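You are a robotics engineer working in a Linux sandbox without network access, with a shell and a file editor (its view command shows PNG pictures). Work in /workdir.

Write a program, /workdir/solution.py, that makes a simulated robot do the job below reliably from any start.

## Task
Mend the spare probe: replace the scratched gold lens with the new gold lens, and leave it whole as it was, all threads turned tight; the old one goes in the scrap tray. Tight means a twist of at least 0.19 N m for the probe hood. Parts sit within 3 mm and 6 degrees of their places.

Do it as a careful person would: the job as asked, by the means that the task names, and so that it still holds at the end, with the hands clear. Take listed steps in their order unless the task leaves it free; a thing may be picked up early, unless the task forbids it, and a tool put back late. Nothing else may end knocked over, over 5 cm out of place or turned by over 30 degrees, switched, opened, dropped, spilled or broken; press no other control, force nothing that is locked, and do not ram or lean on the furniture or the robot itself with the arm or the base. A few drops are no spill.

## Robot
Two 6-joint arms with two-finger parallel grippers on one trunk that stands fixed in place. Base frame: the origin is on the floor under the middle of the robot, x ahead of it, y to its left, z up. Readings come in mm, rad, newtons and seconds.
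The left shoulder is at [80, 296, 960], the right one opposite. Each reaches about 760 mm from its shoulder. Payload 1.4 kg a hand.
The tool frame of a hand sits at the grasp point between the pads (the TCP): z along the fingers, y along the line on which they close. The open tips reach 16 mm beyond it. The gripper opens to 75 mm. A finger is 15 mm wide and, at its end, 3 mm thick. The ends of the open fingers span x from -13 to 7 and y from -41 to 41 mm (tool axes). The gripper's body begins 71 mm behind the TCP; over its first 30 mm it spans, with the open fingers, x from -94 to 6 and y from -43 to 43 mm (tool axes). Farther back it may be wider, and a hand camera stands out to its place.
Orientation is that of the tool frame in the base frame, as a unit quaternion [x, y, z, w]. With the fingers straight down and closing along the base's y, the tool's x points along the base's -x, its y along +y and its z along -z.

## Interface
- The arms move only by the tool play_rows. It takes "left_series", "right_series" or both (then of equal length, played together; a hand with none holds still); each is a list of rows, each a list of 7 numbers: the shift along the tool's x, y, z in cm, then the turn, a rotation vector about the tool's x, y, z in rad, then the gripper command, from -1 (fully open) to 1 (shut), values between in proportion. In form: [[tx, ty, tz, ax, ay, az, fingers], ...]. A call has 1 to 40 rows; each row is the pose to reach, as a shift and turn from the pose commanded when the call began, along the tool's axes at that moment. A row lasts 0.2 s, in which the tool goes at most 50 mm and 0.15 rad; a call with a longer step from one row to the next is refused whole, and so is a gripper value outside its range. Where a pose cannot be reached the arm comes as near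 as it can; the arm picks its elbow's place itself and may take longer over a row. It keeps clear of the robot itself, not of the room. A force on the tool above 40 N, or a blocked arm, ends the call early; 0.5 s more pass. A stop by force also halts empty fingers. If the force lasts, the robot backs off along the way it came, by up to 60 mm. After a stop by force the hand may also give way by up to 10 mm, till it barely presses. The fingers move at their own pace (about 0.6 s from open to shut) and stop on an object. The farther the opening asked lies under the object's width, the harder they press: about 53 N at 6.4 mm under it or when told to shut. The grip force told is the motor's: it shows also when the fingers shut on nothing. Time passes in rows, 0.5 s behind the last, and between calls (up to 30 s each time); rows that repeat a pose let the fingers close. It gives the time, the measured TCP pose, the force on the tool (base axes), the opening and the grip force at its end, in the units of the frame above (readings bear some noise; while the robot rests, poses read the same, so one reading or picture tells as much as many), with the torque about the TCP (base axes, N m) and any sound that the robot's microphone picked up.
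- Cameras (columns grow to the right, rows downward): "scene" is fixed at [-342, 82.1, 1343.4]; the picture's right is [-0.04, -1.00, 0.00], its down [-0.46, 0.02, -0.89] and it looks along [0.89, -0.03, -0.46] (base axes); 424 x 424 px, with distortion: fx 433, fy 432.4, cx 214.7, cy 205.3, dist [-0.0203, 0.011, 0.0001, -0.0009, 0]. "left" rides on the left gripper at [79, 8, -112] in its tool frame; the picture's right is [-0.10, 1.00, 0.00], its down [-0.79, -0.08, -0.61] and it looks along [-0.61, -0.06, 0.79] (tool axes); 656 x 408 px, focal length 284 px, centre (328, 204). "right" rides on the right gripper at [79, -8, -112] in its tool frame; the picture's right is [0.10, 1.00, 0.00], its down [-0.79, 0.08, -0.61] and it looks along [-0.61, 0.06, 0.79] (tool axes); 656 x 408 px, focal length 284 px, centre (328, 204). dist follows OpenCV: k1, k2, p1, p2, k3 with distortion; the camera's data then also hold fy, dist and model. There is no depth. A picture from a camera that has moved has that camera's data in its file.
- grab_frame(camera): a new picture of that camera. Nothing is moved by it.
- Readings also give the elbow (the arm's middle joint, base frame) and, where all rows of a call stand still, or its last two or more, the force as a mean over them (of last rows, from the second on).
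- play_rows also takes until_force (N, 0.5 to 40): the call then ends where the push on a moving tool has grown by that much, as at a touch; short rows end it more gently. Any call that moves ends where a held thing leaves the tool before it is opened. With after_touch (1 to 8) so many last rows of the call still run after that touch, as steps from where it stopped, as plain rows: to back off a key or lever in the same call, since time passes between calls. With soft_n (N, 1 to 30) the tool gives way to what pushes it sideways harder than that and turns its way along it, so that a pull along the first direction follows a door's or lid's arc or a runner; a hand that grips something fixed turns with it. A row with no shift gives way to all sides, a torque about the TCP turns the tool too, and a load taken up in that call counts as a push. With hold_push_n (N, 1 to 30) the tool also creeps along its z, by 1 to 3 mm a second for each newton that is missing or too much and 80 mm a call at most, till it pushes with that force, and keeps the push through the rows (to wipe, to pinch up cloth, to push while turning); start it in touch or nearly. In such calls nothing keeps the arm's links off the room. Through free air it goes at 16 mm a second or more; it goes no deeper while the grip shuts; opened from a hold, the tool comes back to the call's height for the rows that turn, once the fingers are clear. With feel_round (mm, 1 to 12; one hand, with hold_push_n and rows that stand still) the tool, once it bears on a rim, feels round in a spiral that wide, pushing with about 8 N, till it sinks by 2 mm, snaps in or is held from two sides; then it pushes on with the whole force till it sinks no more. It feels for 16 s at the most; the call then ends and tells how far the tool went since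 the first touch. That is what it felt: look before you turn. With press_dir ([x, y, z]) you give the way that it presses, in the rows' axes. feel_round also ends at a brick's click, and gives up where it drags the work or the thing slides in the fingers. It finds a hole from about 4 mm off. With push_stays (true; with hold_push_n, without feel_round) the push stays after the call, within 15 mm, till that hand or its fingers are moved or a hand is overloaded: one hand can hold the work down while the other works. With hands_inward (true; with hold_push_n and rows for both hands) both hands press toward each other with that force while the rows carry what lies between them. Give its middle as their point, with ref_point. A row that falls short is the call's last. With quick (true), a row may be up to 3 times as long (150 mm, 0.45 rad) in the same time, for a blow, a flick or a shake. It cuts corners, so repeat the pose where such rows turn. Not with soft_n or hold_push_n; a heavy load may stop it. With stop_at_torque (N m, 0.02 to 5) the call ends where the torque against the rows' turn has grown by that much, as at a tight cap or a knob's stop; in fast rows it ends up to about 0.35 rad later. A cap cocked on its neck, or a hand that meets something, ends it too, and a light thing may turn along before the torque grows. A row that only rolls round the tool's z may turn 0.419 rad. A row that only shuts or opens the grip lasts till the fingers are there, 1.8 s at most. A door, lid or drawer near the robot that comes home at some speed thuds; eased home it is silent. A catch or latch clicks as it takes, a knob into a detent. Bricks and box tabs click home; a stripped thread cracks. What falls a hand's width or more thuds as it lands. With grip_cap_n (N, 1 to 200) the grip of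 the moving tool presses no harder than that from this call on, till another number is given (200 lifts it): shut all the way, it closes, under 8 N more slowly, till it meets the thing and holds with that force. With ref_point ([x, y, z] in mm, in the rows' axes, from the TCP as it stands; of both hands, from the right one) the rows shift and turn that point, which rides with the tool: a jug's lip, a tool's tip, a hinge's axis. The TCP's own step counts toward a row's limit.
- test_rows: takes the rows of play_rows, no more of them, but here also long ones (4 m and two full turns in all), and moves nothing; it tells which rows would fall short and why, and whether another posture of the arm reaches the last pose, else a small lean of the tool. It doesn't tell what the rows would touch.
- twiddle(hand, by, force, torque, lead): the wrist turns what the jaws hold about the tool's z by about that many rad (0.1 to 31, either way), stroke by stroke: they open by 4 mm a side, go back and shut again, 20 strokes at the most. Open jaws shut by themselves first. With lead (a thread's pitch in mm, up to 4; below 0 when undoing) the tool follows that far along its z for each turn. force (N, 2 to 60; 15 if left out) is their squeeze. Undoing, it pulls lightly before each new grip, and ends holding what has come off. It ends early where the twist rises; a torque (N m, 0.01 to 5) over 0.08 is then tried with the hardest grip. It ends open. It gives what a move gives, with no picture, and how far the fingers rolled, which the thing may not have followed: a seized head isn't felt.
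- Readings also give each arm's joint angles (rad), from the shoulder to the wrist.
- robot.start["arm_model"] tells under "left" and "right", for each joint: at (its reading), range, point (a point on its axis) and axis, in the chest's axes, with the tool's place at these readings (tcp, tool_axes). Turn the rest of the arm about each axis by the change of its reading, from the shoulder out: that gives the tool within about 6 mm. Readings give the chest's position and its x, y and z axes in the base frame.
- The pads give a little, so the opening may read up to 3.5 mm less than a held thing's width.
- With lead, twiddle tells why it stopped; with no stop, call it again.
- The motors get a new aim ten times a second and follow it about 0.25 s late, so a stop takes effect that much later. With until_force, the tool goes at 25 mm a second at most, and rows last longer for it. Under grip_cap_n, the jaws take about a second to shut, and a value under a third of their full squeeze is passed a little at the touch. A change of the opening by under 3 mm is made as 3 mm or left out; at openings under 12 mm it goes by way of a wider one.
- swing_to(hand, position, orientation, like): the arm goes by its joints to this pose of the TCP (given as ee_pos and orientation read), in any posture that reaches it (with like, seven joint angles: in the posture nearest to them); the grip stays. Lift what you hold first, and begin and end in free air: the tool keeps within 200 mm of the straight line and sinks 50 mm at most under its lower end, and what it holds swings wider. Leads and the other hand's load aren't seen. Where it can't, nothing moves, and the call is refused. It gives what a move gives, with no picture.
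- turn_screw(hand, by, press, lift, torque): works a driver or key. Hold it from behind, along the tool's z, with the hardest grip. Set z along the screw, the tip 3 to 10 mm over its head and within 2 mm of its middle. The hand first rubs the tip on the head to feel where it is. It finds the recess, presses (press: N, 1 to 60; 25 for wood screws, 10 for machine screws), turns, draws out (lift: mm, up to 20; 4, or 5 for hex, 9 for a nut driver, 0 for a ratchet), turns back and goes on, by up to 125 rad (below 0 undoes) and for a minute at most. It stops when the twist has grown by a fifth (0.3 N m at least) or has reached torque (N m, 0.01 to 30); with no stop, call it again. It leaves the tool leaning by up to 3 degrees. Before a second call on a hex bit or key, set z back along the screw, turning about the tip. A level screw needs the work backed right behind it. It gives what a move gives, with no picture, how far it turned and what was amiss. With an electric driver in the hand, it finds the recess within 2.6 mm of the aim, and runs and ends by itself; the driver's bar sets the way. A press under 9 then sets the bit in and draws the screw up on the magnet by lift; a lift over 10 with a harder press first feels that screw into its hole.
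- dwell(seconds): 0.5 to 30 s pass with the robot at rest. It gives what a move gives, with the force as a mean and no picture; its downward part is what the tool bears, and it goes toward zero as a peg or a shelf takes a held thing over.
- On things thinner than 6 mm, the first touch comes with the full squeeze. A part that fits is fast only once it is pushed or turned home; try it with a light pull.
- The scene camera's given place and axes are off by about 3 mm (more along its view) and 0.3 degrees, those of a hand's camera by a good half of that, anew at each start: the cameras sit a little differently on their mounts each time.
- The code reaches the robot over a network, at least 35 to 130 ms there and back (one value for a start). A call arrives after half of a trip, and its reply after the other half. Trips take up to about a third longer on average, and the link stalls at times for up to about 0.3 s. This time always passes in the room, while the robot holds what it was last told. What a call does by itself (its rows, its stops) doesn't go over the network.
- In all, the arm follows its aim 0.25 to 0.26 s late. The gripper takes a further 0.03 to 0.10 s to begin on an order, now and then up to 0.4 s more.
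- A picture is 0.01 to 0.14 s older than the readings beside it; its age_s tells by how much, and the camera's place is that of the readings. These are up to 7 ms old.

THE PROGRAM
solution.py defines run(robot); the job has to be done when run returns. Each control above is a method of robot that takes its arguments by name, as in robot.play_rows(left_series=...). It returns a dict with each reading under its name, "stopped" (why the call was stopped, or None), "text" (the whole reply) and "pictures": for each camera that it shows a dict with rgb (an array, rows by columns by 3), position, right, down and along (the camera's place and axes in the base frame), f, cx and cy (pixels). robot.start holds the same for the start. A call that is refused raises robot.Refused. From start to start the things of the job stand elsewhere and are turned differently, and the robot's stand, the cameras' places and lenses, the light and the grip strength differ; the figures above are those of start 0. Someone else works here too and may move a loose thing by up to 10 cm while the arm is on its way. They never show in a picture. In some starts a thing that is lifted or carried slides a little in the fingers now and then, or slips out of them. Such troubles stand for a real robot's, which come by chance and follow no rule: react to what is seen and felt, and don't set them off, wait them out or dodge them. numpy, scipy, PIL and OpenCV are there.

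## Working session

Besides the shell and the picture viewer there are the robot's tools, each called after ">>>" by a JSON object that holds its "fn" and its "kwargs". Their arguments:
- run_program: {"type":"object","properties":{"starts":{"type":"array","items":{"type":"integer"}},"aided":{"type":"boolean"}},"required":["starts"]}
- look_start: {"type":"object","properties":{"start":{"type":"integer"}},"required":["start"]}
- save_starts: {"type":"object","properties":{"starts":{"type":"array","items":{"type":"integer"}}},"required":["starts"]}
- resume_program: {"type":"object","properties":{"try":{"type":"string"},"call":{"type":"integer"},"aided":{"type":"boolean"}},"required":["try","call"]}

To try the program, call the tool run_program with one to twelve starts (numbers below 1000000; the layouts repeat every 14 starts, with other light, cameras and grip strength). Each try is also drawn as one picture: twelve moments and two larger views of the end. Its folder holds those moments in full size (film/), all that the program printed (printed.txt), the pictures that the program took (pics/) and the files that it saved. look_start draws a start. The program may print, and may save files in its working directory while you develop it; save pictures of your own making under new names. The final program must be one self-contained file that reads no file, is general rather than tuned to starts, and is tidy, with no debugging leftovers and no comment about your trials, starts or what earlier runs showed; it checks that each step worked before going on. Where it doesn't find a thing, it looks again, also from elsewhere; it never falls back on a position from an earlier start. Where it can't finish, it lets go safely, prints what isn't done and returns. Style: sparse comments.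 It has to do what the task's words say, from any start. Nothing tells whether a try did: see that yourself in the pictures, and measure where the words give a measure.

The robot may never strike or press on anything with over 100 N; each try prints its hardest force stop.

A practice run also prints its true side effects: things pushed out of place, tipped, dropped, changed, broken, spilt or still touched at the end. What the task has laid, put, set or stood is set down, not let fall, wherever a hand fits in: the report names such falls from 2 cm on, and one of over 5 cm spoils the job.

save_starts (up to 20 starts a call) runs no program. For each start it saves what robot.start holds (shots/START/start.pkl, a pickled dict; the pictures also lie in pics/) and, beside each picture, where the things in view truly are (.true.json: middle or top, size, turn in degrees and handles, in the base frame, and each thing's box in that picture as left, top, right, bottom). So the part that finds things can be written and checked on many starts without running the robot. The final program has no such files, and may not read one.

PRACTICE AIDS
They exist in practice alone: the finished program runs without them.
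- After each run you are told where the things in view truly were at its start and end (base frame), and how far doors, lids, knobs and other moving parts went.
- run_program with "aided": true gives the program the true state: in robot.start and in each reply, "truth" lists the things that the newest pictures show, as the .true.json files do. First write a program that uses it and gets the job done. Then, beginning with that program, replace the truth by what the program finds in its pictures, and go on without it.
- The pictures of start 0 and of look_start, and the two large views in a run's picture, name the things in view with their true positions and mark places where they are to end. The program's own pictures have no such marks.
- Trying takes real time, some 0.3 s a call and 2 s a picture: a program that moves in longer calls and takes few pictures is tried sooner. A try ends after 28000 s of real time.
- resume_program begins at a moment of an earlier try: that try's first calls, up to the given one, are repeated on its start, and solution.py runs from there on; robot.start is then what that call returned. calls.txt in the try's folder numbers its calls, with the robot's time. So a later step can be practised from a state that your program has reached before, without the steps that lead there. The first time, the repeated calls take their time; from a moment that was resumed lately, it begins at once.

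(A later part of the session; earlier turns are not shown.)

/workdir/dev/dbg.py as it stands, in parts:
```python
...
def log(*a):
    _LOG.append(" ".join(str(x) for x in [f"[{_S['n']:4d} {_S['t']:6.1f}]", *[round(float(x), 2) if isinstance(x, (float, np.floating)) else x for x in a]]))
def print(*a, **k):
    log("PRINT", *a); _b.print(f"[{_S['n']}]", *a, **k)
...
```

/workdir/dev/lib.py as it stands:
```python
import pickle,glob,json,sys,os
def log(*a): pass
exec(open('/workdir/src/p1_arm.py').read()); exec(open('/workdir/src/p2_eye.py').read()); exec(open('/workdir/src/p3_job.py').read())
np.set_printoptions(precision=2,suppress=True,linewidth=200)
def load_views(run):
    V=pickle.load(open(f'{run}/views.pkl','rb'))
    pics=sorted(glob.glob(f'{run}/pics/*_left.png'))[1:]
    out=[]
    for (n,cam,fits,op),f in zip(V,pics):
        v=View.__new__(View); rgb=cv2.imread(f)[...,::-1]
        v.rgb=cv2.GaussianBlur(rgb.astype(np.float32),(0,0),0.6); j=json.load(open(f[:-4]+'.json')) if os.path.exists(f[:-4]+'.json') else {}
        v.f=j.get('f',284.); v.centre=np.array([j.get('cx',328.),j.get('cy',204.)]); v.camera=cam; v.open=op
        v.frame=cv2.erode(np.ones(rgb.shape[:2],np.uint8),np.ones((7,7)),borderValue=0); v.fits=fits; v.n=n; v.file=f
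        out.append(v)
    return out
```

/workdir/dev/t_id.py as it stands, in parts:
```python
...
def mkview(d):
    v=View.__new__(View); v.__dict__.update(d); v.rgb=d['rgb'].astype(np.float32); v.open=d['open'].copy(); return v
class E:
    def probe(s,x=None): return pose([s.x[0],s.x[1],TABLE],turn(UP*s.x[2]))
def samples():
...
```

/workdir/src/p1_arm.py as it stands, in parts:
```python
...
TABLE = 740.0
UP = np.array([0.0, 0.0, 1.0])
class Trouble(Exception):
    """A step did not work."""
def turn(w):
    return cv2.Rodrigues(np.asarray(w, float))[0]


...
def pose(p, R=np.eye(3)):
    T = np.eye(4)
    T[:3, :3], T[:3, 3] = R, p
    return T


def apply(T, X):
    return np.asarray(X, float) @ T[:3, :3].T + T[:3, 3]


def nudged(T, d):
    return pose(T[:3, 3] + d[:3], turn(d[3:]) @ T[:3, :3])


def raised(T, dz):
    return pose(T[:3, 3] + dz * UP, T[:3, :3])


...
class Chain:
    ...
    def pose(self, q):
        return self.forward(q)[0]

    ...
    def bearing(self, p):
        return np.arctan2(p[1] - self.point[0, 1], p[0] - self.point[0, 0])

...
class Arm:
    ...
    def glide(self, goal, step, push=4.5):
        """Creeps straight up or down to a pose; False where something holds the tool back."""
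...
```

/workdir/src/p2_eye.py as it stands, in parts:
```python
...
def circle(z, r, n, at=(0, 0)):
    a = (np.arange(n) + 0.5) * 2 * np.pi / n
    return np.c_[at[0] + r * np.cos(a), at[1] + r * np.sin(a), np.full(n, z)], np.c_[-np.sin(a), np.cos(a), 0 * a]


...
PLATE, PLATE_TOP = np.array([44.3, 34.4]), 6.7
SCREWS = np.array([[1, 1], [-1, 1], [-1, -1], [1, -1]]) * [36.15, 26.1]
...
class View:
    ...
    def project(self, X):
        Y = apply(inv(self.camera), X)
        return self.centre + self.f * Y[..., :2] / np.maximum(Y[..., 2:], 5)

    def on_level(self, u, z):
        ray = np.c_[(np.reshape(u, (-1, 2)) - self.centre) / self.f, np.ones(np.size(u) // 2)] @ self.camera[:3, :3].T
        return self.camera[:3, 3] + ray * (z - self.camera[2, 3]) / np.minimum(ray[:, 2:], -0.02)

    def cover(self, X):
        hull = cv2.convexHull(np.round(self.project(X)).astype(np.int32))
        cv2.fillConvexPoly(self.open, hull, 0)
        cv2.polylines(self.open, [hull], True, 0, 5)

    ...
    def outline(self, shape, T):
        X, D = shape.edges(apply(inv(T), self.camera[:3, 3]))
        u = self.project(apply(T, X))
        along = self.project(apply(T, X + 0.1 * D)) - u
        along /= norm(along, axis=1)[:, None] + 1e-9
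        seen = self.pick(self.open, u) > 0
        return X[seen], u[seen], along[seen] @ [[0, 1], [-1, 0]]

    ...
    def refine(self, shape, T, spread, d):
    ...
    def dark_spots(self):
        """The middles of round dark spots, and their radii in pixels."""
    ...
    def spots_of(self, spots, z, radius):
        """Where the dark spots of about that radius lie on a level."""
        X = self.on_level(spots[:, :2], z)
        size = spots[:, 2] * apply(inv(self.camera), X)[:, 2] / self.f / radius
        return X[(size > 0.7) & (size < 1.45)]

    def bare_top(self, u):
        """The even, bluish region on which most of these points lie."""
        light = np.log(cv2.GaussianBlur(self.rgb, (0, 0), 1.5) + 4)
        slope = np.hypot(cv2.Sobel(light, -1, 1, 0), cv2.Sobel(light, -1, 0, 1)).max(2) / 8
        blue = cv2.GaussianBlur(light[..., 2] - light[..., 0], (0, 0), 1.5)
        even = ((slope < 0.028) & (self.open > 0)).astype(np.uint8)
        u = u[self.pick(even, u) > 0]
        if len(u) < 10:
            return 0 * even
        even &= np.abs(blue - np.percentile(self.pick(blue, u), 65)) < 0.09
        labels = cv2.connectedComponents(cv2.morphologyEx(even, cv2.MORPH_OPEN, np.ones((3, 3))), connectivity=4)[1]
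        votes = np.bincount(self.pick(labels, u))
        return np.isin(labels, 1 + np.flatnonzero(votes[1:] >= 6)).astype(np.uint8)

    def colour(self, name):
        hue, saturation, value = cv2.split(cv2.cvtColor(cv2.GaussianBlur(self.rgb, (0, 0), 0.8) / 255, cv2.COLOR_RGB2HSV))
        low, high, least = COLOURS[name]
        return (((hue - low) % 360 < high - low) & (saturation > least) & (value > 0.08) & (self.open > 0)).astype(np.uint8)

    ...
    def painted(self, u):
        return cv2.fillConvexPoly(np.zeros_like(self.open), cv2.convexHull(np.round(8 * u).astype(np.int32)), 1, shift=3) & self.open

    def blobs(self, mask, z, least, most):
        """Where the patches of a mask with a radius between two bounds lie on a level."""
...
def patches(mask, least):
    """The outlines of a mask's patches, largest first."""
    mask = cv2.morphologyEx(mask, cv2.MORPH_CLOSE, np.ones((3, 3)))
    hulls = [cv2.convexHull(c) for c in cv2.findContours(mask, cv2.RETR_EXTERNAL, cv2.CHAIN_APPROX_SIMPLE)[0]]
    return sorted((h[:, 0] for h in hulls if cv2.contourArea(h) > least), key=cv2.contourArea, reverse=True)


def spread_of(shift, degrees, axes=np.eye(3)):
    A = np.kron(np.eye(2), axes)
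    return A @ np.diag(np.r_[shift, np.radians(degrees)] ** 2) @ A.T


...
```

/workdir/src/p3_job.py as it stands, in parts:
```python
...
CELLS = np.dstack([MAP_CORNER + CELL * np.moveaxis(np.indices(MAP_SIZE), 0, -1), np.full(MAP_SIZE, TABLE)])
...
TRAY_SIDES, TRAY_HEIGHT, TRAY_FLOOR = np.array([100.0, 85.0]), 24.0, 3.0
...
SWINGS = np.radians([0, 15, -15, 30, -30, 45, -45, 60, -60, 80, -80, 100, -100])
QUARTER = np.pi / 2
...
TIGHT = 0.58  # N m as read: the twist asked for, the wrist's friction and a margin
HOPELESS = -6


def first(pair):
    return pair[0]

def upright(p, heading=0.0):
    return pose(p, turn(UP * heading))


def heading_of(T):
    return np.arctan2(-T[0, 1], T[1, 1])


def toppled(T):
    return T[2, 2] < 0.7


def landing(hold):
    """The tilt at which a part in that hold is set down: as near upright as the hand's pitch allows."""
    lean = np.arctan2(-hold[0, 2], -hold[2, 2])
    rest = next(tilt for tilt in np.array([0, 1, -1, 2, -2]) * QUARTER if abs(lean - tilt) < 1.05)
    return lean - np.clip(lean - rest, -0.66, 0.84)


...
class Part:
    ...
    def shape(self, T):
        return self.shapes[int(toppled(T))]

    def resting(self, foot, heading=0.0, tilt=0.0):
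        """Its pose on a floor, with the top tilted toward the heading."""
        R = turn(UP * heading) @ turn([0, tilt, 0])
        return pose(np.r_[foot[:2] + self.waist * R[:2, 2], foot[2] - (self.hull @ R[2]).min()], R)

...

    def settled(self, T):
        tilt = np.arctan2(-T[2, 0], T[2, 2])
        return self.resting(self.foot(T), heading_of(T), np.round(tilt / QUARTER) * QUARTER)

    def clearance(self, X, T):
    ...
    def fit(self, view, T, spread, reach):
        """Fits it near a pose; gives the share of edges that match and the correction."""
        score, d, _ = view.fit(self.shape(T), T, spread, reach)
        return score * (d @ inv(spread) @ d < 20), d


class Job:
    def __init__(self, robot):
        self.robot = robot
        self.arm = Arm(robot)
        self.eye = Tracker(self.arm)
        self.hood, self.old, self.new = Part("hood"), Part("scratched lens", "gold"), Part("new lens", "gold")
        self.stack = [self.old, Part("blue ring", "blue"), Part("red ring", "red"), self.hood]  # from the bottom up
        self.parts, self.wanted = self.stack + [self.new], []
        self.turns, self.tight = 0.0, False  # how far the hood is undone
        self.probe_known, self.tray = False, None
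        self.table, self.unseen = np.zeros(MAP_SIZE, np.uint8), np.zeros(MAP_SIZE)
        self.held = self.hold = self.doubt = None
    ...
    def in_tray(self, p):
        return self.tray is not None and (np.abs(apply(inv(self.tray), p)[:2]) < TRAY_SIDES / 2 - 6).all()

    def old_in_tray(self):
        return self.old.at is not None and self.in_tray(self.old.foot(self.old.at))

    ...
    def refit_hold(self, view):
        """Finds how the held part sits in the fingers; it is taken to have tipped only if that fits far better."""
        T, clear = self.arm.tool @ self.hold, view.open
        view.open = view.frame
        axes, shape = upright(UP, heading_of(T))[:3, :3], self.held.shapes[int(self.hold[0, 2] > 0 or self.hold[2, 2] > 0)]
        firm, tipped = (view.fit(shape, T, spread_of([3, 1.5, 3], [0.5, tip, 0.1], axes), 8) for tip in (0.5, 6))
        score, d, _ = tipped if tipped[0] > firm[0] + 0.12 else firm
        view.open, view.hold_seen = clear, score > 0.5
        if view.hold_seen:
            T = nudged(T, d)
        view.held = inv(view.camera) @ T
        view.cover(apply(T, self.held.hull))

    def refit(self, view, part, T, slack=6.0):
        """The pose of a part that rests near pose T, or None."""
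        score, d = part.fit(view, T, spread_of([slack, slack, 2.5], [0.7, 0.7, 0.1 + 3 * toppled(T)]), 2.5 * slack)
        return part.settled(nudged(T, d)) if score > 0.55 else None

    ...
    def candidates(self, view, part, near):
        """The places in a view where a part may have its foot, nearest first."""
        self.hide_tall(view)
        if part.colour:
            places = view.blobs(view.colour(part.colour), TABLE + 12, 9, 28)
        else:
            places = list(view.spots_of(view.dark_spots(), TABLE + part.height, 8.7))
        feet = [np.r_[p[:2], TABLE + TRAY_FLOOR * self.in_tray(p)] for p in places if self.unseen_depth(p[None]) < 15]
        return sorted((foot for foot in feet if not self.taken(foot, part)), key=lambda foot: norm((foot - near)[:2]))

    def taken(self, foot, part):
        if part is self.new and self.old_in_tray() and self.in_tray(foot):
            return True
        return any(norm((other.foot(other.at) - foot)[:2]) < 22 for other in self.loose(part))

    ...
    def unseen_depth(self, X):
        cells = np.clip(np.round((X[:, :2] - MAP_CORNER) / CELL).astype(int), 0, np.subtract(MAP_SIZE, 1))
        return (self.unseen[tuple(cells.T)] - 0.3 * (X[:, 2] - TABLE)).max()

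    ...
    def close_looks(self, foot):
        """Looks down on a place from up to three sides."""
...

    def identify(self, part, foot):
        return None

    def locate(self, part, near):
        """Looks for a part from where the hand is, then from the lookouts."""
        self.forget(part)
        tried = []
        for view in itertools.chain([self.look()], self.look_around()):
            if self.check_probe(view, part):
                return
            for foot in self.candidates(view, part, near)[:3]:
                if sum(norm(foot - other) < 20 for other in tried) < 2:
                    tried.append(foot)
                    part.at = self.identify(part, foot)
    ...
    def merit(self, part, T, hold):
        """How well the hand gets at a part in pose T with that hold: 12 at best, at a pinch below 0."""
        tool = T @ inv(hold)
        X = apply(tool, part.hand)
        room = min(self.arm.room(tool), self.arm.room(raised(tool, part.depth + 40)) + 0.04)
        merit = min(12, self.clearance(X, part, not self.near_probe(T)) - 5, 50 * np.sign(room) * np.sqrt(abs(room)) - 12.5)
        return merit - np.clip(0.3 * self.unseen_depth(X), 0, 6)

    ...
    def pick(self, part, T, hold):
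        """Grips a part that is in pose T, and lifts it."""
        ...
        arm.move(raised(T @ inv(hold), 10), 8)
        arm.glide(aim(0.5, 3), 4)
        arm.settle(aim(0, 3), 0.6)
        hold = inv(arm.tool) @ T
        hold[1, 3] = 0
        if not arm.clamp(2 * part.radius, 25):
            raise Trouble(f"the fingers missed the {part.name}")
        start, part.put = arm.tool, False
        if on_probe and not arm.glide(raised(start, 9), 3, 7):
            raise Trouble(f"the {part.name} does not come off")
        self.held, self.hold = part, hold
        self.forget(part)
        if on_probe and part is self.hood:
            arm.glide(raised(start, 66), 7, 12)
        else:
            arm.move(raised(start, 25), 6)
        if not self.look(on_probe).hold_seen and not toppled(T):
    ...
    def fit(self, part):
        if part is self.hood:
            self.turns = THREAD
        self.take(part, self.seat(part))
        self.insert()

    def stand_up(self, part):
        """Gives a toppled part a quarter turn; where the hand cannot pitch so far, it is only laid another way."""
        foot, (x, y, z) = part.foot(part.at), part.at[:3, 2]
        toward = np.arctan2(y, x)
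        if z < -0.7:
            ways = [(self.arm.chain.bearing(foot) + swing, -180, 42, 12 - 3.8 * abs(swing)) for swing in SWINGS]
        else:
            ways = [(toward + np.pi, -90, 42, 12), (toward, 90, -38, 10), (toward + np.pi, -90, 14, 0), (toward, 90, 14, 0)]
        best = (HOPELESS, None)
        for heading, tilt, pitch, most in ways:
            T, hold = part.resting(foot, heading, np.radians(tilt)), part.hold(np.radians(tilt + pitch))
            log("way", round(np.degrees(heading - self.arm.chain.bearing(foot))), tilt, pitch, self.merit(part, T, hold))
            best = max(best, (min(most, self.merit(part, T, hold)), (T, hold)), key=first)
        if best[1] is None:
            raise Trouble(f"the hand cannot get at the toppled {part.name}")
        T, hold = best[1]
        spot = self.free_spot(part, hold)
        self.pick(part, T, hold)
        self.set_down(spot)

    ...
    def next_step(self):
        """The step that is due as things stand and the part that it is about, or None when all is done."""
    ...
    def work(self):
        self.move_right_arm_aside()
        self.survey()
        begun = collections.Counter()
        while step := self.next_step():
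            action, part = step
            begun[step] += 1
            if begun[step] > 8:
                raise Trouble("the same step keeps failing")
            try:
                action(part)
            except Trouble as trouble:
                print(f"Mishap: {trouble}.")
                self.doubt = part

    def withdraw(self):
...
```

View /workdir/view/m.png

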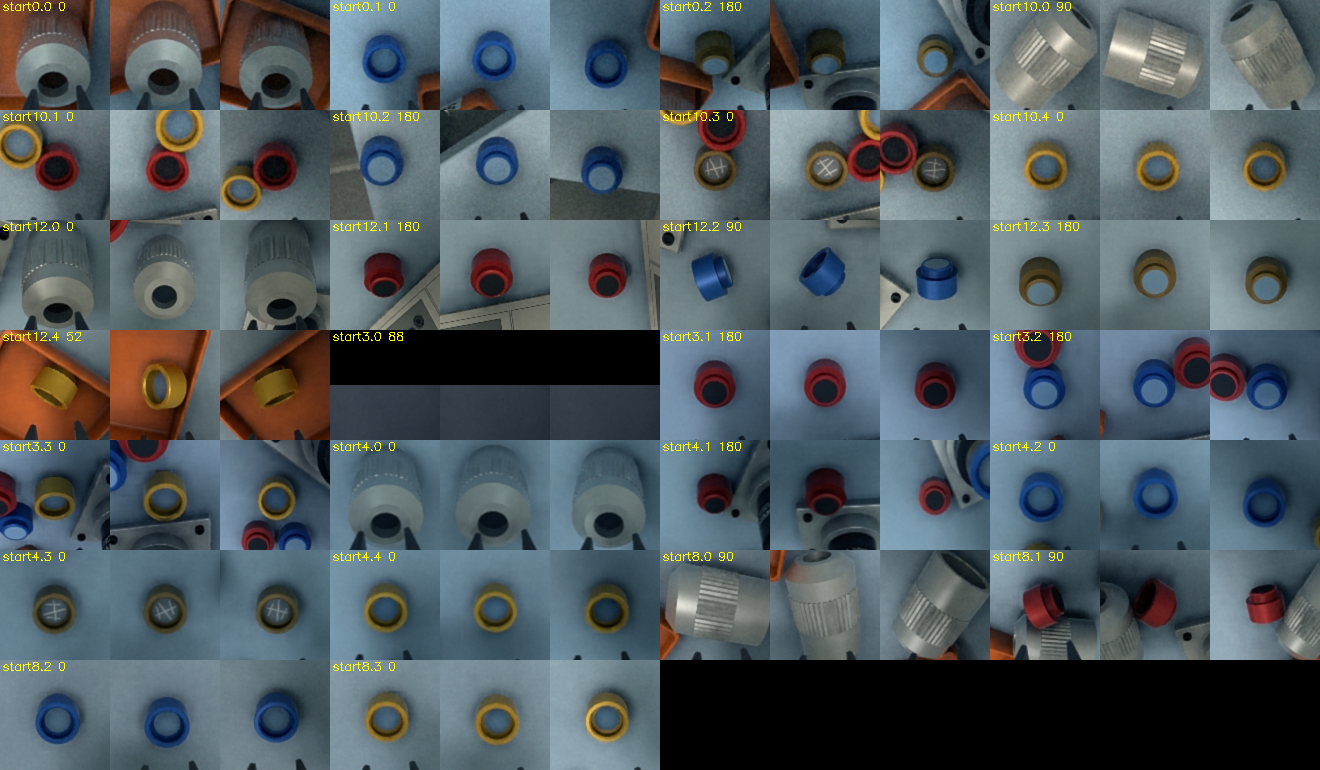

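```bash
cd /workdir; cat > dev/t_id2.py <<'E'
exec(open('/workdir/dev/t_id.py').read())
import time
def hyps(part):
    return [(0,0),(0,np.pi)]+[(h,QUARTER) for h in np.arange(12)*np.pi/6]
for name,j,part,d in samples():
    t=d['truth']; true=np.r_[np.array(t['centre'][:2])+d['off'],TABLE]
    if not part.colour: continue
    t0=time.time()
    views=[mkview(v) for v in d['views']]
    S=[];L=[];O=[]; 
    for v in views:
        c=j.candidates(v,part,true)
        f=c[0] if c and norm((c[0]-true)[:2])<40 else None
        if f is None: print('  no cand'); continue
        row=[];ov=[];ax=[]
        m=v.colour(part.colour)
        P=min(patches(m,25),key=lambda p:norm(p.mean(0)-v.project(f+10*UP))); seen=v.painted(P)
        for h,tilt in hyps(part):
            T=part.resting(f,h,tilt)
            # centre on the blob
            mid=cv2.minEnclosingCircle(v.project(apply(T,part.hull)).astype(np.float32))[0]
            T=pose(v.on_level(cv2.minEnclosingCircle(P)[0],TABLE+12)[0]-v.on_level(mid,TABLE+12)[0])@T
            sp=spread_of([3,3,4],[8,8,8])
            sc,dd,_=v.refine(part.shape(T),T,sp,np.zeros(6))
            T2=nudged(T,dd); box=v.painted(v.project(apply(T2,part.hull)))
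            row.append(sc); ov.append((box&seen).sum()/max(1,(box|seen).sum())); ax.append(T2[:3,2])
        S.append(row);O.append(ov);L.append(ax)
    if not S: continue
    S=np.array(S);O=np.array(O);L=np.array(L)
    m=S.mean(0); o=O.mean(0); k=np.argsort(-m)[:3]
    print(name,part.name[:4],t['tilt'],'|',' '.join(f"h{i}:{m[i]:.2f}/{o[i]:.2f}" for i in k),'| up',f"{m[0]:.2f}/{o[0]:.2f} inv {m[1]:.2f}/{o[1]:.2f}",S[:,k[0]],np.degrees(np.arccos(L[:,k[0],2])).round(),f"{time.time()-t0:.1f}s")
E
python3 dev/t_id2.py
```

```text
020_start0.1 blue 0 | h0:0.83/0.95 h1:0.57/0.95 h9:0.47/0.83 | up 0.83/0.95 inv 0.57/0.95 [0.83 0.77 0.9 ] [1. 1. 1.] 0.6s
020_start0.2 scra 180 | h1:0.66/0.56 h0:0.56/0.57 h6:0.48/0.56 | up 0.56/0.57 inv 0.66/0.56 [0.71 0.62 0.64] [179. 175. 179.] 0.7s
020_start10.1 red  0 | h0:0.77/0.90 h1:0.54/0.90 h3:0.46/0.83 | up 0.77/0.90 inv 0.54/0.90 [0.75 0.69 0.87] [2. 2. 1.] 0.6s
020_start10.2 blue 180 | h0:0.81/0.92 h1:0.72/0.91 h5:0.49/0.86 | up 0.81/0.92 inv 0.72/0.91 [0.79 0.9  0.73] [1. 0. 9.] 0.6s
020_start10.3 scra 0 | h0:0.75/0.79 h1:0.56/0.80 h4:0.49/0.85 | up 0.75/0.79 inv 0.56/0.80 [0.71 0.78 0.76] [2. 2. 5.] 0.6s
020_start10.4 new  0 | h0:0.80/0.94 h1:0.55/0.94 h10:0.54/0.85 | up 0.80/0.94 inv 0.55/0.94 [0.83 0.74 0.82] [1. 0. 2.] 0.6s
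020_start12.1 red  180 | h1:0.81/0.91 h0:0.67/0.89 h7:0.44/0.88 | up 0.67/0.89 inv 0.81/0.91 [0.68 0.88 0.86] [177. 178. 178.] 0.6s
020_start12.2 blue 90 | h11:0.80/0.90 h5:0.62/0.84 h8:0.46/0.78 | up 0.38/0.85 inv 0.38/0.84 [0.83 0.75 0.82] [89. 89. 89.] 0.6s
020_start12.3 scra 180 | h0:0.78/0.80 h1:0.69/0.80 h3:0.43/0.77 | up 0.78/0.80 inv 0.69/0.80 [0.82 0.75 0.76] [ 1. 10.  9.] 0.6s
020_start12.4 new  52 | h0:0.46/0.84 h12:0.42/0.81 h8:0.41/0.80 | up 0.46/0.84 inv 0.37/0.84 [0.44 0.45 0.51] [19. 14. 18.] 0.6s
020_start3.1 red  180 | h0:0.83/0.85 h1:0.74/0.86 h10:0.41/0.83 | up 0.83/0.85 inv 0.74/0.86 [0.83 0.9  0.76] [ 0.  0. 10.] 0.6s
020_start3.2 blue 180 | h0:0.75/0.91 h1:0.68/0.90 h10:0.45/0.80 | up 0.75/0.91 inv 0.68/0.90 [0.83 0.86 0.57] [ 0.  2. 16.] 0.6s
020_start3.3 new  0 | h0:0.88/0.88 h1:0.60/0.91 h4:0.49/0.84 | up 0.88/0.88 inv 0.60/0.91 [0.98 0.88 0.79] [0. 1. 0.] 0.6s
020_start4.1 red  180 | h1:0.74/0.77 h0:0.59/0.78 h6:0.46/0.73 | up 0.59/0.78 inv 0.74/0.77 [0.73 0.63 0.85] [178. 177. 179.] 0.6s
020_start4.2 blue 0 | h0:0.80/0.96 h1:0.55/0.96 h6:0.42/0.77 | up 0.80/0.96 inv 0.55/0.96 [0.85 0.79 0.75] [2. 2. 4.] 0.5s
020_start4.3 scra 0 | h0:0.71/0.73 h1:0.58/0.72 h5:0.44/0.79 | up 0.71/0.73 inv 0.58/0.72 [0.69 0.75 0.68] [11. 10. 11.] 0.6s
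020_start4.4 new  0 | h0:0.81/0.90 h1:0.53/0.90 h7:0.39/0.85 | up 0.81/0.90 inv 0.53/0.90 [0.83 0.7  0.9 ] [1. 1. 1.] 0.6s
020_start8.1 red  90 | h10:0.68/0.70 h11:0.62/0.68 h0:0.43/0.67 | up 0.43/0.67 inv 0.35/0.68 [0.46 0.8  0.76] [95. 89. 90.] 0.6s
020_start8.2 blue 0 | h0:0.84/0.95 h1:0.56/0.95 h13:0.45/0.82 | up 0.84/0.95 inv 0.56/0.95 [0.89 0.84 0.78] [2. 1. 3.] 0.6s
020_start8.3 new  0 | h0:0.84/0.93 h1:0.56/0.93 h2:0.47/0.80 | up 0.84/0.93 inv 0.56/0.93 [0.88 0.84 0.8 ] [2. 1. 2.] 0.6s
```

```bash
cd /workdir; cat > dev/t_id2.py <<'E'
exec(open('/workdir/dev/t_id.py').read())
import time
ROT=float(sys.argv[1]); B=float(sys.argv[2])
def hyps(part):
    return [(0,0),(0,np.pi)]+[(h,QUARTER) for h in np.arange(12)*np.pi/6]
for name,j,part,d in samples():
    t=d['truth']; true=np.r_[np.array(t['centre'][:2])+d['off'],TABLE]
    if not part.colour: continue
    t0=time.time()
    views=[mkview(v) for v in d['views']]
    S=[];L=[];O=[]; 
    for v in views:
        c=j.candidates(v,part,true)
        f=c[0] if c and norm((c[0]-true)[:2])<40 else None
        if f is None: print('  no cand'); continue
        row=[];ov=[];ax=[]
        for h,tilt in hyps(part):
            T=part.resting(f,h,tilt)
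            sp=spread_of([3,3,3],[ROT,ROT,10])
            sc,dd,_=v.fit(part.shape(T),T,sp,6)
            T2=nudged(T,dd)
            row.append(sc); ov.append(len(v.outline(part.shape(T),T2)[0])*(sc-B)); ax.append(T2[:3,2])
        S.append(row);O.append(ov);L.append(ax)
    if not S: continue
    S=np.array(S);O=np.array(O);L=np.array(L)
    m=S.mean(0); o=O.mean(0); k=np.argsort(-o)[:3]
    ok={0:k[0]==0,180:k[0]==1}.get(t['tilt'],k[0]>1)
    print('  ' if ok else 'XX',name[9:],part.name[:4],t['tilt'],'|',' '.join(f"h{i}:{m[i]:.2f}/{o[i]:.0f}" for i in k),S[:,k[0]],np.degrees(np.arccos(L[:,k[0],2])).round(),f"{time.time()-t0:.1f}s")
E
python3 dev/t_id2.py 1.5 0.35
```

```text
   0.1 blue 0 | h0:0.83/62 h1:0.60/51 h3:0.50/28 [0.83 0.76 0.9 ] [1. 1. 1.] 2.7s
   0.2 scra 180 | h1:0.72/73 h0:0.68/42 h6:0.50/25 [0.72 0.74 0.69] [179. 179. 179.] 2.7s
   10.1 red  0 | h0:0.77/54 h1:0.52/35 h8:0.50/25 [0.77 0.7  0.84] [1. 1. 1.] 2.6s
   10.2 blue 180 | h1:0.78/89 h0:0.84/64 h5:0.51/28 [0.77 0.83 0.75] [179. 179. 178.] 2.7s
   10.3 scra 0 | h0:0.77/54 h1:0.57/46 h13:0.55/39 [0.72 0.78 0.81] [1. 1. 2.] 3.3s
   10.4 new  0 | h0:0.77/55 h1:0.51/34 h3:0.52/31 [0.82 0.74 0.76] [1. 0. 1.] 3.3s
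   12.1 red  180 | h1:0.81/93 h0:0.77/54 h11:0.45/18 [0.68 0.88 0.87] [178. 178. 179.] 3.0s
   12.2 blue 90 | h11:0.80/84 h5:0.59/40 h10:0.51/27 [0.83 0.75 0.83] [89. 89. 90.] 3.0s
   12.3 scra 180 | h1:0.83/99 h0:0.87/68 h3:0.45/18 [0.87 0.83 0.8 ] [178. 179. 178.] 3.0s
   12.4 new  52 | h2:0.44/17 h8:0.45/16 h0:0.41/7 [0.51 0.42 0.39] [89. 90. 90.] 3.2s
   3.1 red  180 | h1:0.84/102 h0:0.86/66 h3:0.42/14 [0.8  0.86 0.87] [179. 179. 179.] 2.9s
   3.2 blue 180 | h1:0.81/96 h0:0.86/66 h10:0.46/21 [0.82 0.78 0.84] [179. 179. 179.] 2.8s
   3.3 new  0 | h0:0.87/68 h13:0.52/33 h1:0.51/32 [0.97 0.89 0.76] [0. 1. 0.] 2.9s
   4.1 red  180 | h1:0.76/81 h0:0.66/41 h10:0.52/27 [0.75 0.68 0.84] [179. 178. 179.] 3.0s
   4.2 blue 0 | h0:0.79/57 h1:0.53/38 h13:0.44/18 [0.83 0.78 0.75] [1. 1. 2.] 3.2s
   4.3 scra 0 | h0:0.82/61 h1:0.60/51 h5:0.45/16 [0.8  0.85 0.81] [1. 1. 1.] 2.9s
   4.4 new  0 | h0:0.81/60 h1:0.49/29 h13:0.45/19 [0.82 0.71 0.91] [1. 0. 1.] 3.0s
   8.1 red  90 | h10:0.74/57 h11:0.67/50 h5:0.57/28 [0.68 0.79 0.76] [89. 89. 90.] 2.9s
   8.2 blue 0 | h0:0.84/64 h1:0.52/34 h13:0.47/23 [0.9  0.84 0.79] [1. 0. 2.] 2.9s
   8.3 new  0 | h0:0.85/64 h1:0.51/34 h4:0.49/25 [0.88 0.87 0.8 ] [1. 1. 1.] 3.0s
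```

```bash
cd /workdir; cat > dev/t_id3.py <<'E'
exec(open('/workdir/dev/t_id.py').read())
ims=[]
for name,j,part,d in samples():
    if part.colour: continue
    for vd in d['far'][1:2]+d['views'][:1]:
        v=mkview(vd)
        light=np.log(cv2.GaussianBlur(v.rgb,(0,0),1.5)+4); blue=light[...,2]-light[...,0]
        u=v.project(CELLS[j.table>0]); u=u[v.pick(v.open,u)>0]
        if len(u)<10: continue
        ref=np.median(v.pick(blue,u)); print(name,ref,np.median(v.pick(light[...,1],u)))
        a=np.clip(v.rgb[...,::-1]*1.5,0,255).astype(np.uint8)
        b=cv2.applyColorMap(np.clip(128+(blue-ref)*400,0,255).astype(np.uint8),cv2.COLORMAP_JET)
        ims.append(cv2.resize(np.hstack([a,b]),None,fx=.5,fy=.5,interpolation=cv2.INTER_AREA))
while len(ims)%2: ims.append(0*ims[0])
cv2.imwrite('view/m.png',np.vstack([np.hstack(ims[i:i+2]) for i in range(0,len(ims),2)]))
E
python3 dev/t_id3.py
```

```text
020_start0.0 0.32732487 4.698064
020_start0.0 0.34083033 4.590902
020_start10.0 0.13922167 4.7846966
020_start10.0 0.14405918 4.7048607
020_start12.0 0.15876603 4.6470504
020_start12.0 0.16138077 4.574554
020_start3.0 0.3453884 4.4801855
020_start3.0 0.3443601 4.629833
020_start4.0 0.3445897 4.5752854
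020_start4.0 0.34764743 4.5640073
020_start8.0 0.21607351 4.5976243
020_start8.0 0.2257514 4.4987526
```

View /workdir/view/m.png

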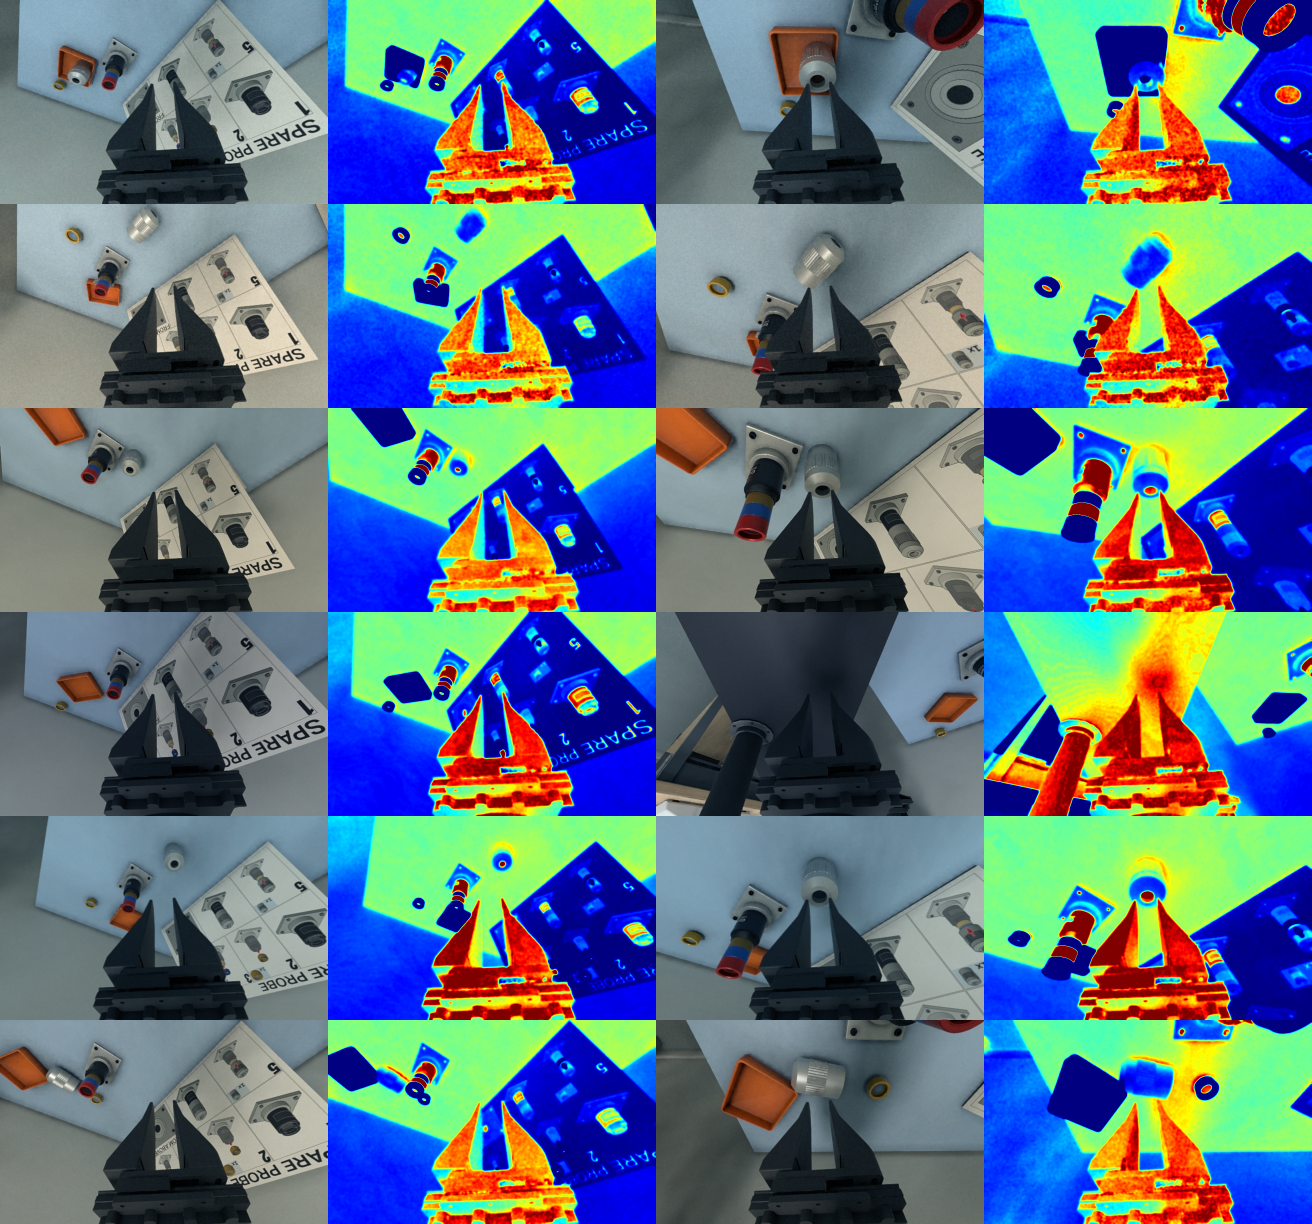

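```bash
cd /workdir; cp -r src src_ctx4; python3 - <<'E'
import re
def sub(f,a,b):
    s=open(f).read(); assert s.count(a)==1,(f,a,s.count(a)); open(f,'w').write(s.replace(a,b))
J='src/p3_job.py'; Y='src/p2_eye.py'
sub(Y,'''    def bare_top(self, u):
        """The even, bluish region on which most of these points lie."""
        light = np.log(cv2.GaussianBlur(self.rgb, (0, 0), 1.5) + 4)
        slope = np.hypot(cv2.Sobel(light, -1, 1, 0), cv2.Sobel(light, -1, 0, 1)).max(2) / 8
        blue = cv2.GaussianBlur(light[..., 2] - light[..., 0], (0, 0), 1.5)
        even = ((slope < 0.028) & (self.open > 0)).astype(np.uint8)
        u = u[self.pick(even, u) > 0]
        if len(u) < 10:
            return 0 * even
        even &= np.abs(blue - np.percentile(self.pick(blue, u), 65)) < 0.09
        labels = cv2.connectedComponents(cv2.morphologyEx(even, cv2.MORPH_OPEN, np.ones((3, 3))), connectivity=4)[1]
        votes = np.bincount(self.pick(labels, u))
        return np.isin(labels, 1 + np.flatnonzero(votes[1:] >= 6)).astype(np.uint8)
''','''    def tint(self, u):
        """Where the picture is even, and how much less blue it is than most of the even ones among these points."""
        light = np.log(cv2.GaussianBlur(self.rgb, (0, 0), 1.5) + 4)
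        slope = np.hypot(cv2.Sobel(light, -1, 1, 0), cv2.Sobel(light, -1, 0, 1)).max(2) / 8
        blue = cv2.GaussianBlur(light[..., 2] - light[..., 0], (0, 0), 1.5)
        even = ((slope < 0.028) & (self.open > 0)).astype(np.uint8)
        u = u[self.pick(even, u) > 0]
        return even, (np.percentile(self.pick(blue, u), 65) if len(u) >= 10 else np.inf) - blue

    def bare_top(self, u):
        """The even, bluish region on which most of these points lie."""
        even, tint = self.tint(u)
        even &= np.abs(tint) < 0.09
        labels = cv2.connectedComponents(cv2.morphologyEx(even, cv2.MORPH_OPEN, np.ones((3, 3))), connectivity=4)[1]
        votes = np.bincount(self.pick(labels, u))
        return np.isin(labels, 1 + np.flatnonzero(votes[1:] >= 6)).astype(np.uint8)

    def silver(self, u):
        """What is grey beside the bluish table on which these points lie."""
        tint = self.tint(u)[1]
        return cv2.morphologyEx(self.open & (tint > 0.11) & (tint < 0.42), cv2.MORPH_OPEN, np.ones((7, 7)))
''')
sub(J,'''HOPELESS = -6
''','''HOPELESS = -6
# headings and tilts in which a fallen part may rest, flat or against something
FLAT = np.radians([(0, 0), (0, 180)] + [(heading, 90) for heading in range(0, 360, 30)])
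LEANING = np.radians(list(itertools.product(range(0, 360, 45), (25, 55, 125, 155))))
''')
sub(J,"return T[2, 2] < 0.7\n","return T[2, 2] < 0.98\n")
sub(J,'''    def settled(self, T):
        tilt = np.arctan2(-T[2, 0], T[2, 2])
        return self.resting(self.foot(T), heading_of(T), np.round(tilt / QUARTER) * QUARTER)
''','''    def settled(self, T, within=QUARTER):
        """Pose T, put flat if it lacks no more than that angle."""
        tilt = np.arctan2(-T[2, 0], T[2, 2])
        flat = np.round(tilt / QUARTER) * QUARTER
        return self.resting(self.foot(T), heading_of(T), flat if abs(tilt - flat) < within else tilt)
''')
sub(J,'''        return score * (d @ inv(spread) @ d < 20), d

''','''        return score * (d @ inv(spread) @ d < 20), d

    def evidence(self, sights, heading, tilt, slack):
        """How many more of its edges show than by chance in some views, each with a foot, and its best pose there."""
        spread = spread_of([self.radius / 3] * 2 + [3], [1, slack, 12], turn(UP * heading))
        fits = []
        for view, foot in sights:
            T = self.resting(foot, heading, tilt)
            score, d = self.fit(view, T, spread, 0.7 * self.radius)
            T = nudged(T, d)
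            fits.append(((score - 0.45) * len(view.outline(self.shape(T), T)[0]), T))
        return np.mean([count for count, _ in fits]), self.settled(max(fits, key=first)[1], 0.2)

''')
sub(J,'''        T, clear = self.arm.tool @ self.hold, view.open
        view.open = view.frame
        axes, shape = upright(UP, heading_of(T))[:3, :3], self.held.shapes[int(self.hold[0, 2] > 0 or self.hold[2, 2] > 0)]
        firm, tipped = (view.fit(shape, T, spread_of([3, 1.5, 3], [0.5, tip, 0.1], axes), 8) for tip in (0.5, 6))
        score, d, _ = tipped if tipped[0] > firm[0] + 0.12 else firm
        view.open, view.hold_seen = clear, score > 0.5
        if view.hold_seen:
            T = nudged(T, d)
        view.held = inv(view.camera) @ T
''','''        T, clear = self.arm.tool @ self.hold, view.open
        view.open = view.frame
        axes, shape = turn(UP * heading_of(T)), self.held.shapes[int(self.hold[0, 2] > 0 or self.hold[2, 2] > 0)]
        for start in (T, raised(T, -12)):
            firm, tipped = (view.fit(shape, start, spread_of([3, 1.5, 3], [0.5, tip, 0.1], axes), 8) for tip in (0.5, 6))
            score, d, _ = tipped if tipped[0] > firm[0] + 0.12 else firm
            view.hold_seen = score > 0.5
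            if view.hold_seen:
                T = nudged(start, d)
                break
        view.open, view.held = clear, inv(view.camera) @ T
''')
sub(J,"return part.settled(nudged(T, d)) if score > 0.55 else None","return part.settled(nudged(T, d), 0.2) if score > 0.55 else None")
sub(J,'''            places = list(view.spots_of(view.dark_spots(), TABLE + part.height, 8.7))
        feet = [np.r_[p[:2], TABLE + TRAY_FLOOR * self.in_tray(p)] for p in places if self.unseen_depth(p[None]) < 15]
        return sorted((foot for foot in feet if not self.taken(foot, part)), key=lambda foot: norm((foot - near)[:2]))

    def taken(self, foot, part):
        if part is self.new and self.old_in_tray() and self.in_tray(foot):
            return True
''','''            view.cover(apply(self.eye.probe(), np.c_[np.sign(SCREWS) * PLATE, np.full(4, PLATE_TOP)]))
            places = [*view.spots_of(view.dark_spots(), TABLE + part.height, 8.7),
                      *view.blobs(view.silver(view.project(CELLS[self.table > 0])), TABLE + 30, 15, 48)]
        feet = [np.r_[p[:2], TABLE + TRAY_FLOOR * self.in_tray(p)] for p in places]
        return sorted((foot for foot in feet if not self.taken(foot, part)), key=lambda foot: norm((foot - near)[:2]))

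    def taken(self, foot, part):
        """Whether a place is off the table or belongs to something else."""
        if self.unseen_depth(foot[None]) > 15 or part is self.new and self.old_in_tray() and self.in_tray(foot):
            return True
''')
sub(J,'''    def identify(self, part, foot):
        return None
''','''    def identify(self, part, foot):
        """The pose of a part that rests any way up near a place, or None."""
        sights = []
        for view in self.close_looks(foot):
            sights += [(view, seen) for seen in self.candidates(view, part, foot)[:1] if norm(seen - foot) < 45]
        if not sights:
            return None
        for ways, slack in ((FLAT, 1.5), (LEANING, 12)):
            count, T = max((part.evidence(sights, heading, tilt, slack) for heading, tilt in ways), key=first)
            log("evidence", count, T[:3, 3], T[:3, 2])
            if count > 25:
                return T
''')
sub(J,"if on_probe and not arm.glide(raised(start, 9), 3, 7):","if on_probe and not arm.glide(raised(start, 9), 3, 14):")
sub(J,'''        foot, (x, y, z) = part.foot(part.at), part.at[:3, 2]
        toward = np.arctan2(y, x)
        if z < -0.7:
            ways = [(self.arm.chain.bearing(foot) + swing, -180, 42, 12 - 3.8 * abs(swing)) for swing in SWINGS]
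        else:
            ways = [(toward + np.pi, -90, 42, 12), (toward, 90, -38, 10), (toward + np.pi, -90, 14, 0), (toward, 90, 14, 0)]
        best = (HOPELESS, None)
        for heading, tilt, pitch, most in ways:
            T, hold = part.resting(foot, heading, np.radians(tilt)), part.hold(np.radians(tilt + pitch))
            log("way", round(np.degrees(heading - self.arm.chain.bearing(foot))), tilt, pitch, self.merit(part, T, hold))
            best = max(best, (min(most, self.merit(part, T, hold)), (T, hold)), key=first)
''','''        foot, (x, y, z) = part.foot(part.at), part.at[:3, 2]
        toward, tilt = np.arctan2(y, x), np.arctan2(np.hypot(x, y), z)
        ways = [(toward + np.pi, -tilt), (toward, tilt)] if z > -0.98 else [(self.arm.chain.bearing(foot) + swing, -tilt) for swing in SWINGS]
        best = (HOPELESS, None)
        for (heading, tilt), pitch in itertools.product(ways, np.radians([14, 28, 42, -12, -38])):
            T, hold = part.resting(foot, heading, tilt), part.hold(tilt + pitch)
            helps = abs(landing(hold)) < max(0.3, abs(tilt) - 0.7)
            log("way", round(np.degrees(heading - self.arm.chain.bearing(foot))), np.degrees(tilt), np.degrees(pitch), helps, self.merit(part, T, hold))
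            best = max(best, (min(10 * helps, self.merit(part, T, hold)), (T, hold)), key=first)
''')
sub(J,'''        begun = collections.Counter()
        while step := self.next_step():
            action, part = step
            begun[step] += 1
            if begun[step] > 8:
                raise Trouble("the same step keeps failing")
            try:
                action(part)
            except Trouble as trouble:
                print(f"Mishap: {trouble}.")
                self.doubt = part
''','''        begun, failures = collections.Counter(), 0
        while step := self.next_step():
            action, part = step
            begun[step] += 1
            if begun[step] > 8 or failures > 3:
                raise Trouble("the same step keeps failing")
            try:
                action(part)
                failures = 0
            except Trouble as trouble:
                print(f"Mishap: {trouble}.")
                self.doubt, failures = part, failures + 1
''')
E
cat > dev/t_id2.py <<'E'
exec(open('/workdir/dev/t_id.py').read())
import time
def log(*a):
    if a[0]=='evidence': print('     ',round(a[1]),end='')
for name,j,part,d in samples():
    t=d['truth']; true=np.r_[np.array(t['centre'][:2])+d['off'],TABLE]
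    if len(sys.argv)>1 and not any(s in name+part.name for s in sys.argv[1:]): continue
    t0=time.time()
    far=[[ (c-true)[:2].round() for c in j.candidates(mkview(v),part,true)] for v in d['far']]
    j.close_looks=lambda f:[mkview(v) for v in d['views']]
    T=j.identify(part,true)
    print(' ',name[9:],part.name[:4],t['tilt'],'->',None if T is None else (round(np.degrees(np.arccos(T[2,2]))),(part.foot(T)-true).round()),f"{time.time()-t0:.1f}s",'far',*[len(f) and f"{len(f)}:{f[0]}" for f in far])
E
python3 dev/t_id2.py
```

```text
      66  0.0 hood 0 -> (0, array([-0., -2.,  3.])) 3.4s far 4:[-1. -2.] 2:[ 3. -6.]
      48  0.1 blue 0 -> (0, array([-2., -4.,  1.])) 3.0s far 2:[-0. -1.] 1:[-1. -1.]
      52  0.2 scra 180 -> (180, array([ 2., -2., -2.])) 2.9s far 1:[ 0. -2.] 1:[-1. -2.]
      64  10.0 hood 90 -> (90, array([ 1.,  0., -0.])) 3.2s far 4:[ 4. -7.] 7:[2. 1.]
      42  10.1 red  0 -> (0, array([-1.,  1., -2.])) 3.0s far 1:[-2. -1.] 1:[-0. -1.]
      67  10.2 blue 180 -> (180, array([-4., -0.,  2.])) 2.5s far 0 1:[-5.  6.]
      40  10.3 scra 0 -> (0, array([-2.,  0., -0.])) 2.6s far 1:[-1.  1.] 1:[ 1. -4.]
      44  10.4 new  0 -> (0, array([-1.,  1., -1.])) 2.7s far 1:[-1.  0.] 1:[ 0. -2.]
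      56  12.0 hood 0 -> (0, array([ 2.,  0., -1.])) 2.7s far 4:[1. 0.] 2:[2. 0.]
      73  12.1 red  180 -> (180, array([ 1., -3., -1.])) 2.4s far 1:[ 3. -1.] 1:[-1.  1.]
      65  12.2 blue 90 -> (90, array([ 0., -5., -2.])) 2.4s far 1:[ 0. -3.] 1:[ 1. -5.]
      77  12.3 scra 180 -> (180, array([-1., -6.,  3.])) 2.3s far 0 1:[-3.  2.]
      12      53  12.4 new  52 -> (52, array([ 1., -2.,  2.])) 8.7s far 1:[-1. -2.] 1:[-0. -7.]
  3.0 hood 88 -> None 0.1s far 4:[ 154. -137.] 2:[402.  18.]
      81  3.1 red  180 -> (180, array([-1., -1., -0.])) 2.3s far 1:[-0. -1.] 1:[-2. -1.]
      74  3.2 blue 180 -> (180, array([-0., -1.,  0.])) 2.4s far 1:[-4.  6.] 1:[-2.  1.]
      55  3.3 new  0 -> (0, array([ 2., -2., -3.])) 2.4s far 1:[-1. -2.] 1:[ 2. -4.]
      64  4.0 hood 0 -> (0, array([ 2., -1., -1.])) 2.6s far 4:[1. 0.] 5:[ 1. -0.]
      59  4.1 red  180 -> (180, array([-1., -2., -2.])) 2.5s far 1:[-0. -1.] 1:[-2.  0.]
      43  4.2 blue 0 -> (0, array([-2., -2., -1.])) 2.5s far 1:[-2. -3.] 1:[-1. -2.]
      48  4.3 scra 0 -> (0, array([ 1.,  1., -0.])) 2.5s far 1:[ 3. -2.] 1:[ 9. -1.]
      48  4.4 new  0 -> (0, array([ 1., -1., -2.])) 2.4s far 2:[-2. -1.] 1:[ 1. -0.]
      52  8.0 hood 90 -> (90, array([ 1.,  0., -1.])) 2.9s far 1:[3. 0.] 3:[-3.  3.]
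      45  8.1 red  90 -> (90, array([-1., -1., -2.])) 2.8s far 2:[1. 0.] 1:[-3. -7.]
      50  8.2 blue 0 -> (0, array([0., 1., 2.])) 3.0s far 1:[ 1. -0.] 1:[-0. -0.]
      51  8.3 new  0 -> (0, array([ 0.,  2., -1.])) 3.0s far 2:[ 1. -9.] 1:[1. 1.]
```

```bash
cd /workdir; cat > dev/t_id3.py <<'E'
exec(open('/workdir/dev/t_id.py').read())
ims=[]
for name,j,part,d in samples():
    if part.colour: continue
    t=d['truth']; true=np.r_[np.array(t['centre'][:2])+d['off'],TABLE]
    for vd in d['far'][:2]:
        v=mkview(vd); c=j.candidates(v,part,true)
        a=np.ascontiguousarray(np.clip(v.rgb[...,::-1]*1.5,0,255).astype(np.uint8))
        m=v.silver(v.project(CELLS[j.table>0]))
        cv2.drawContours(a,cv2.findContours(m,cv2.RETR_LIST,cv2.CHAIN_APPROX_NONE)[0],-1,(255,0,255),1)
        for f in c: cv2.circle(a,tuple(int(x) for x in v.project(f)),6,(0,0,255),2)
        ims.append(cv2.resize(a,None,fx=.66,fy=.66,interpolation=cv2.INTER_AREA))
cv2.imwrite('view/m.png',np.vstack([np.hstack(ims[i:i+3]) for i in range(0,len(ims),3)]))
E
python3 dev/t_id3.py
```

```text
(no output)
```

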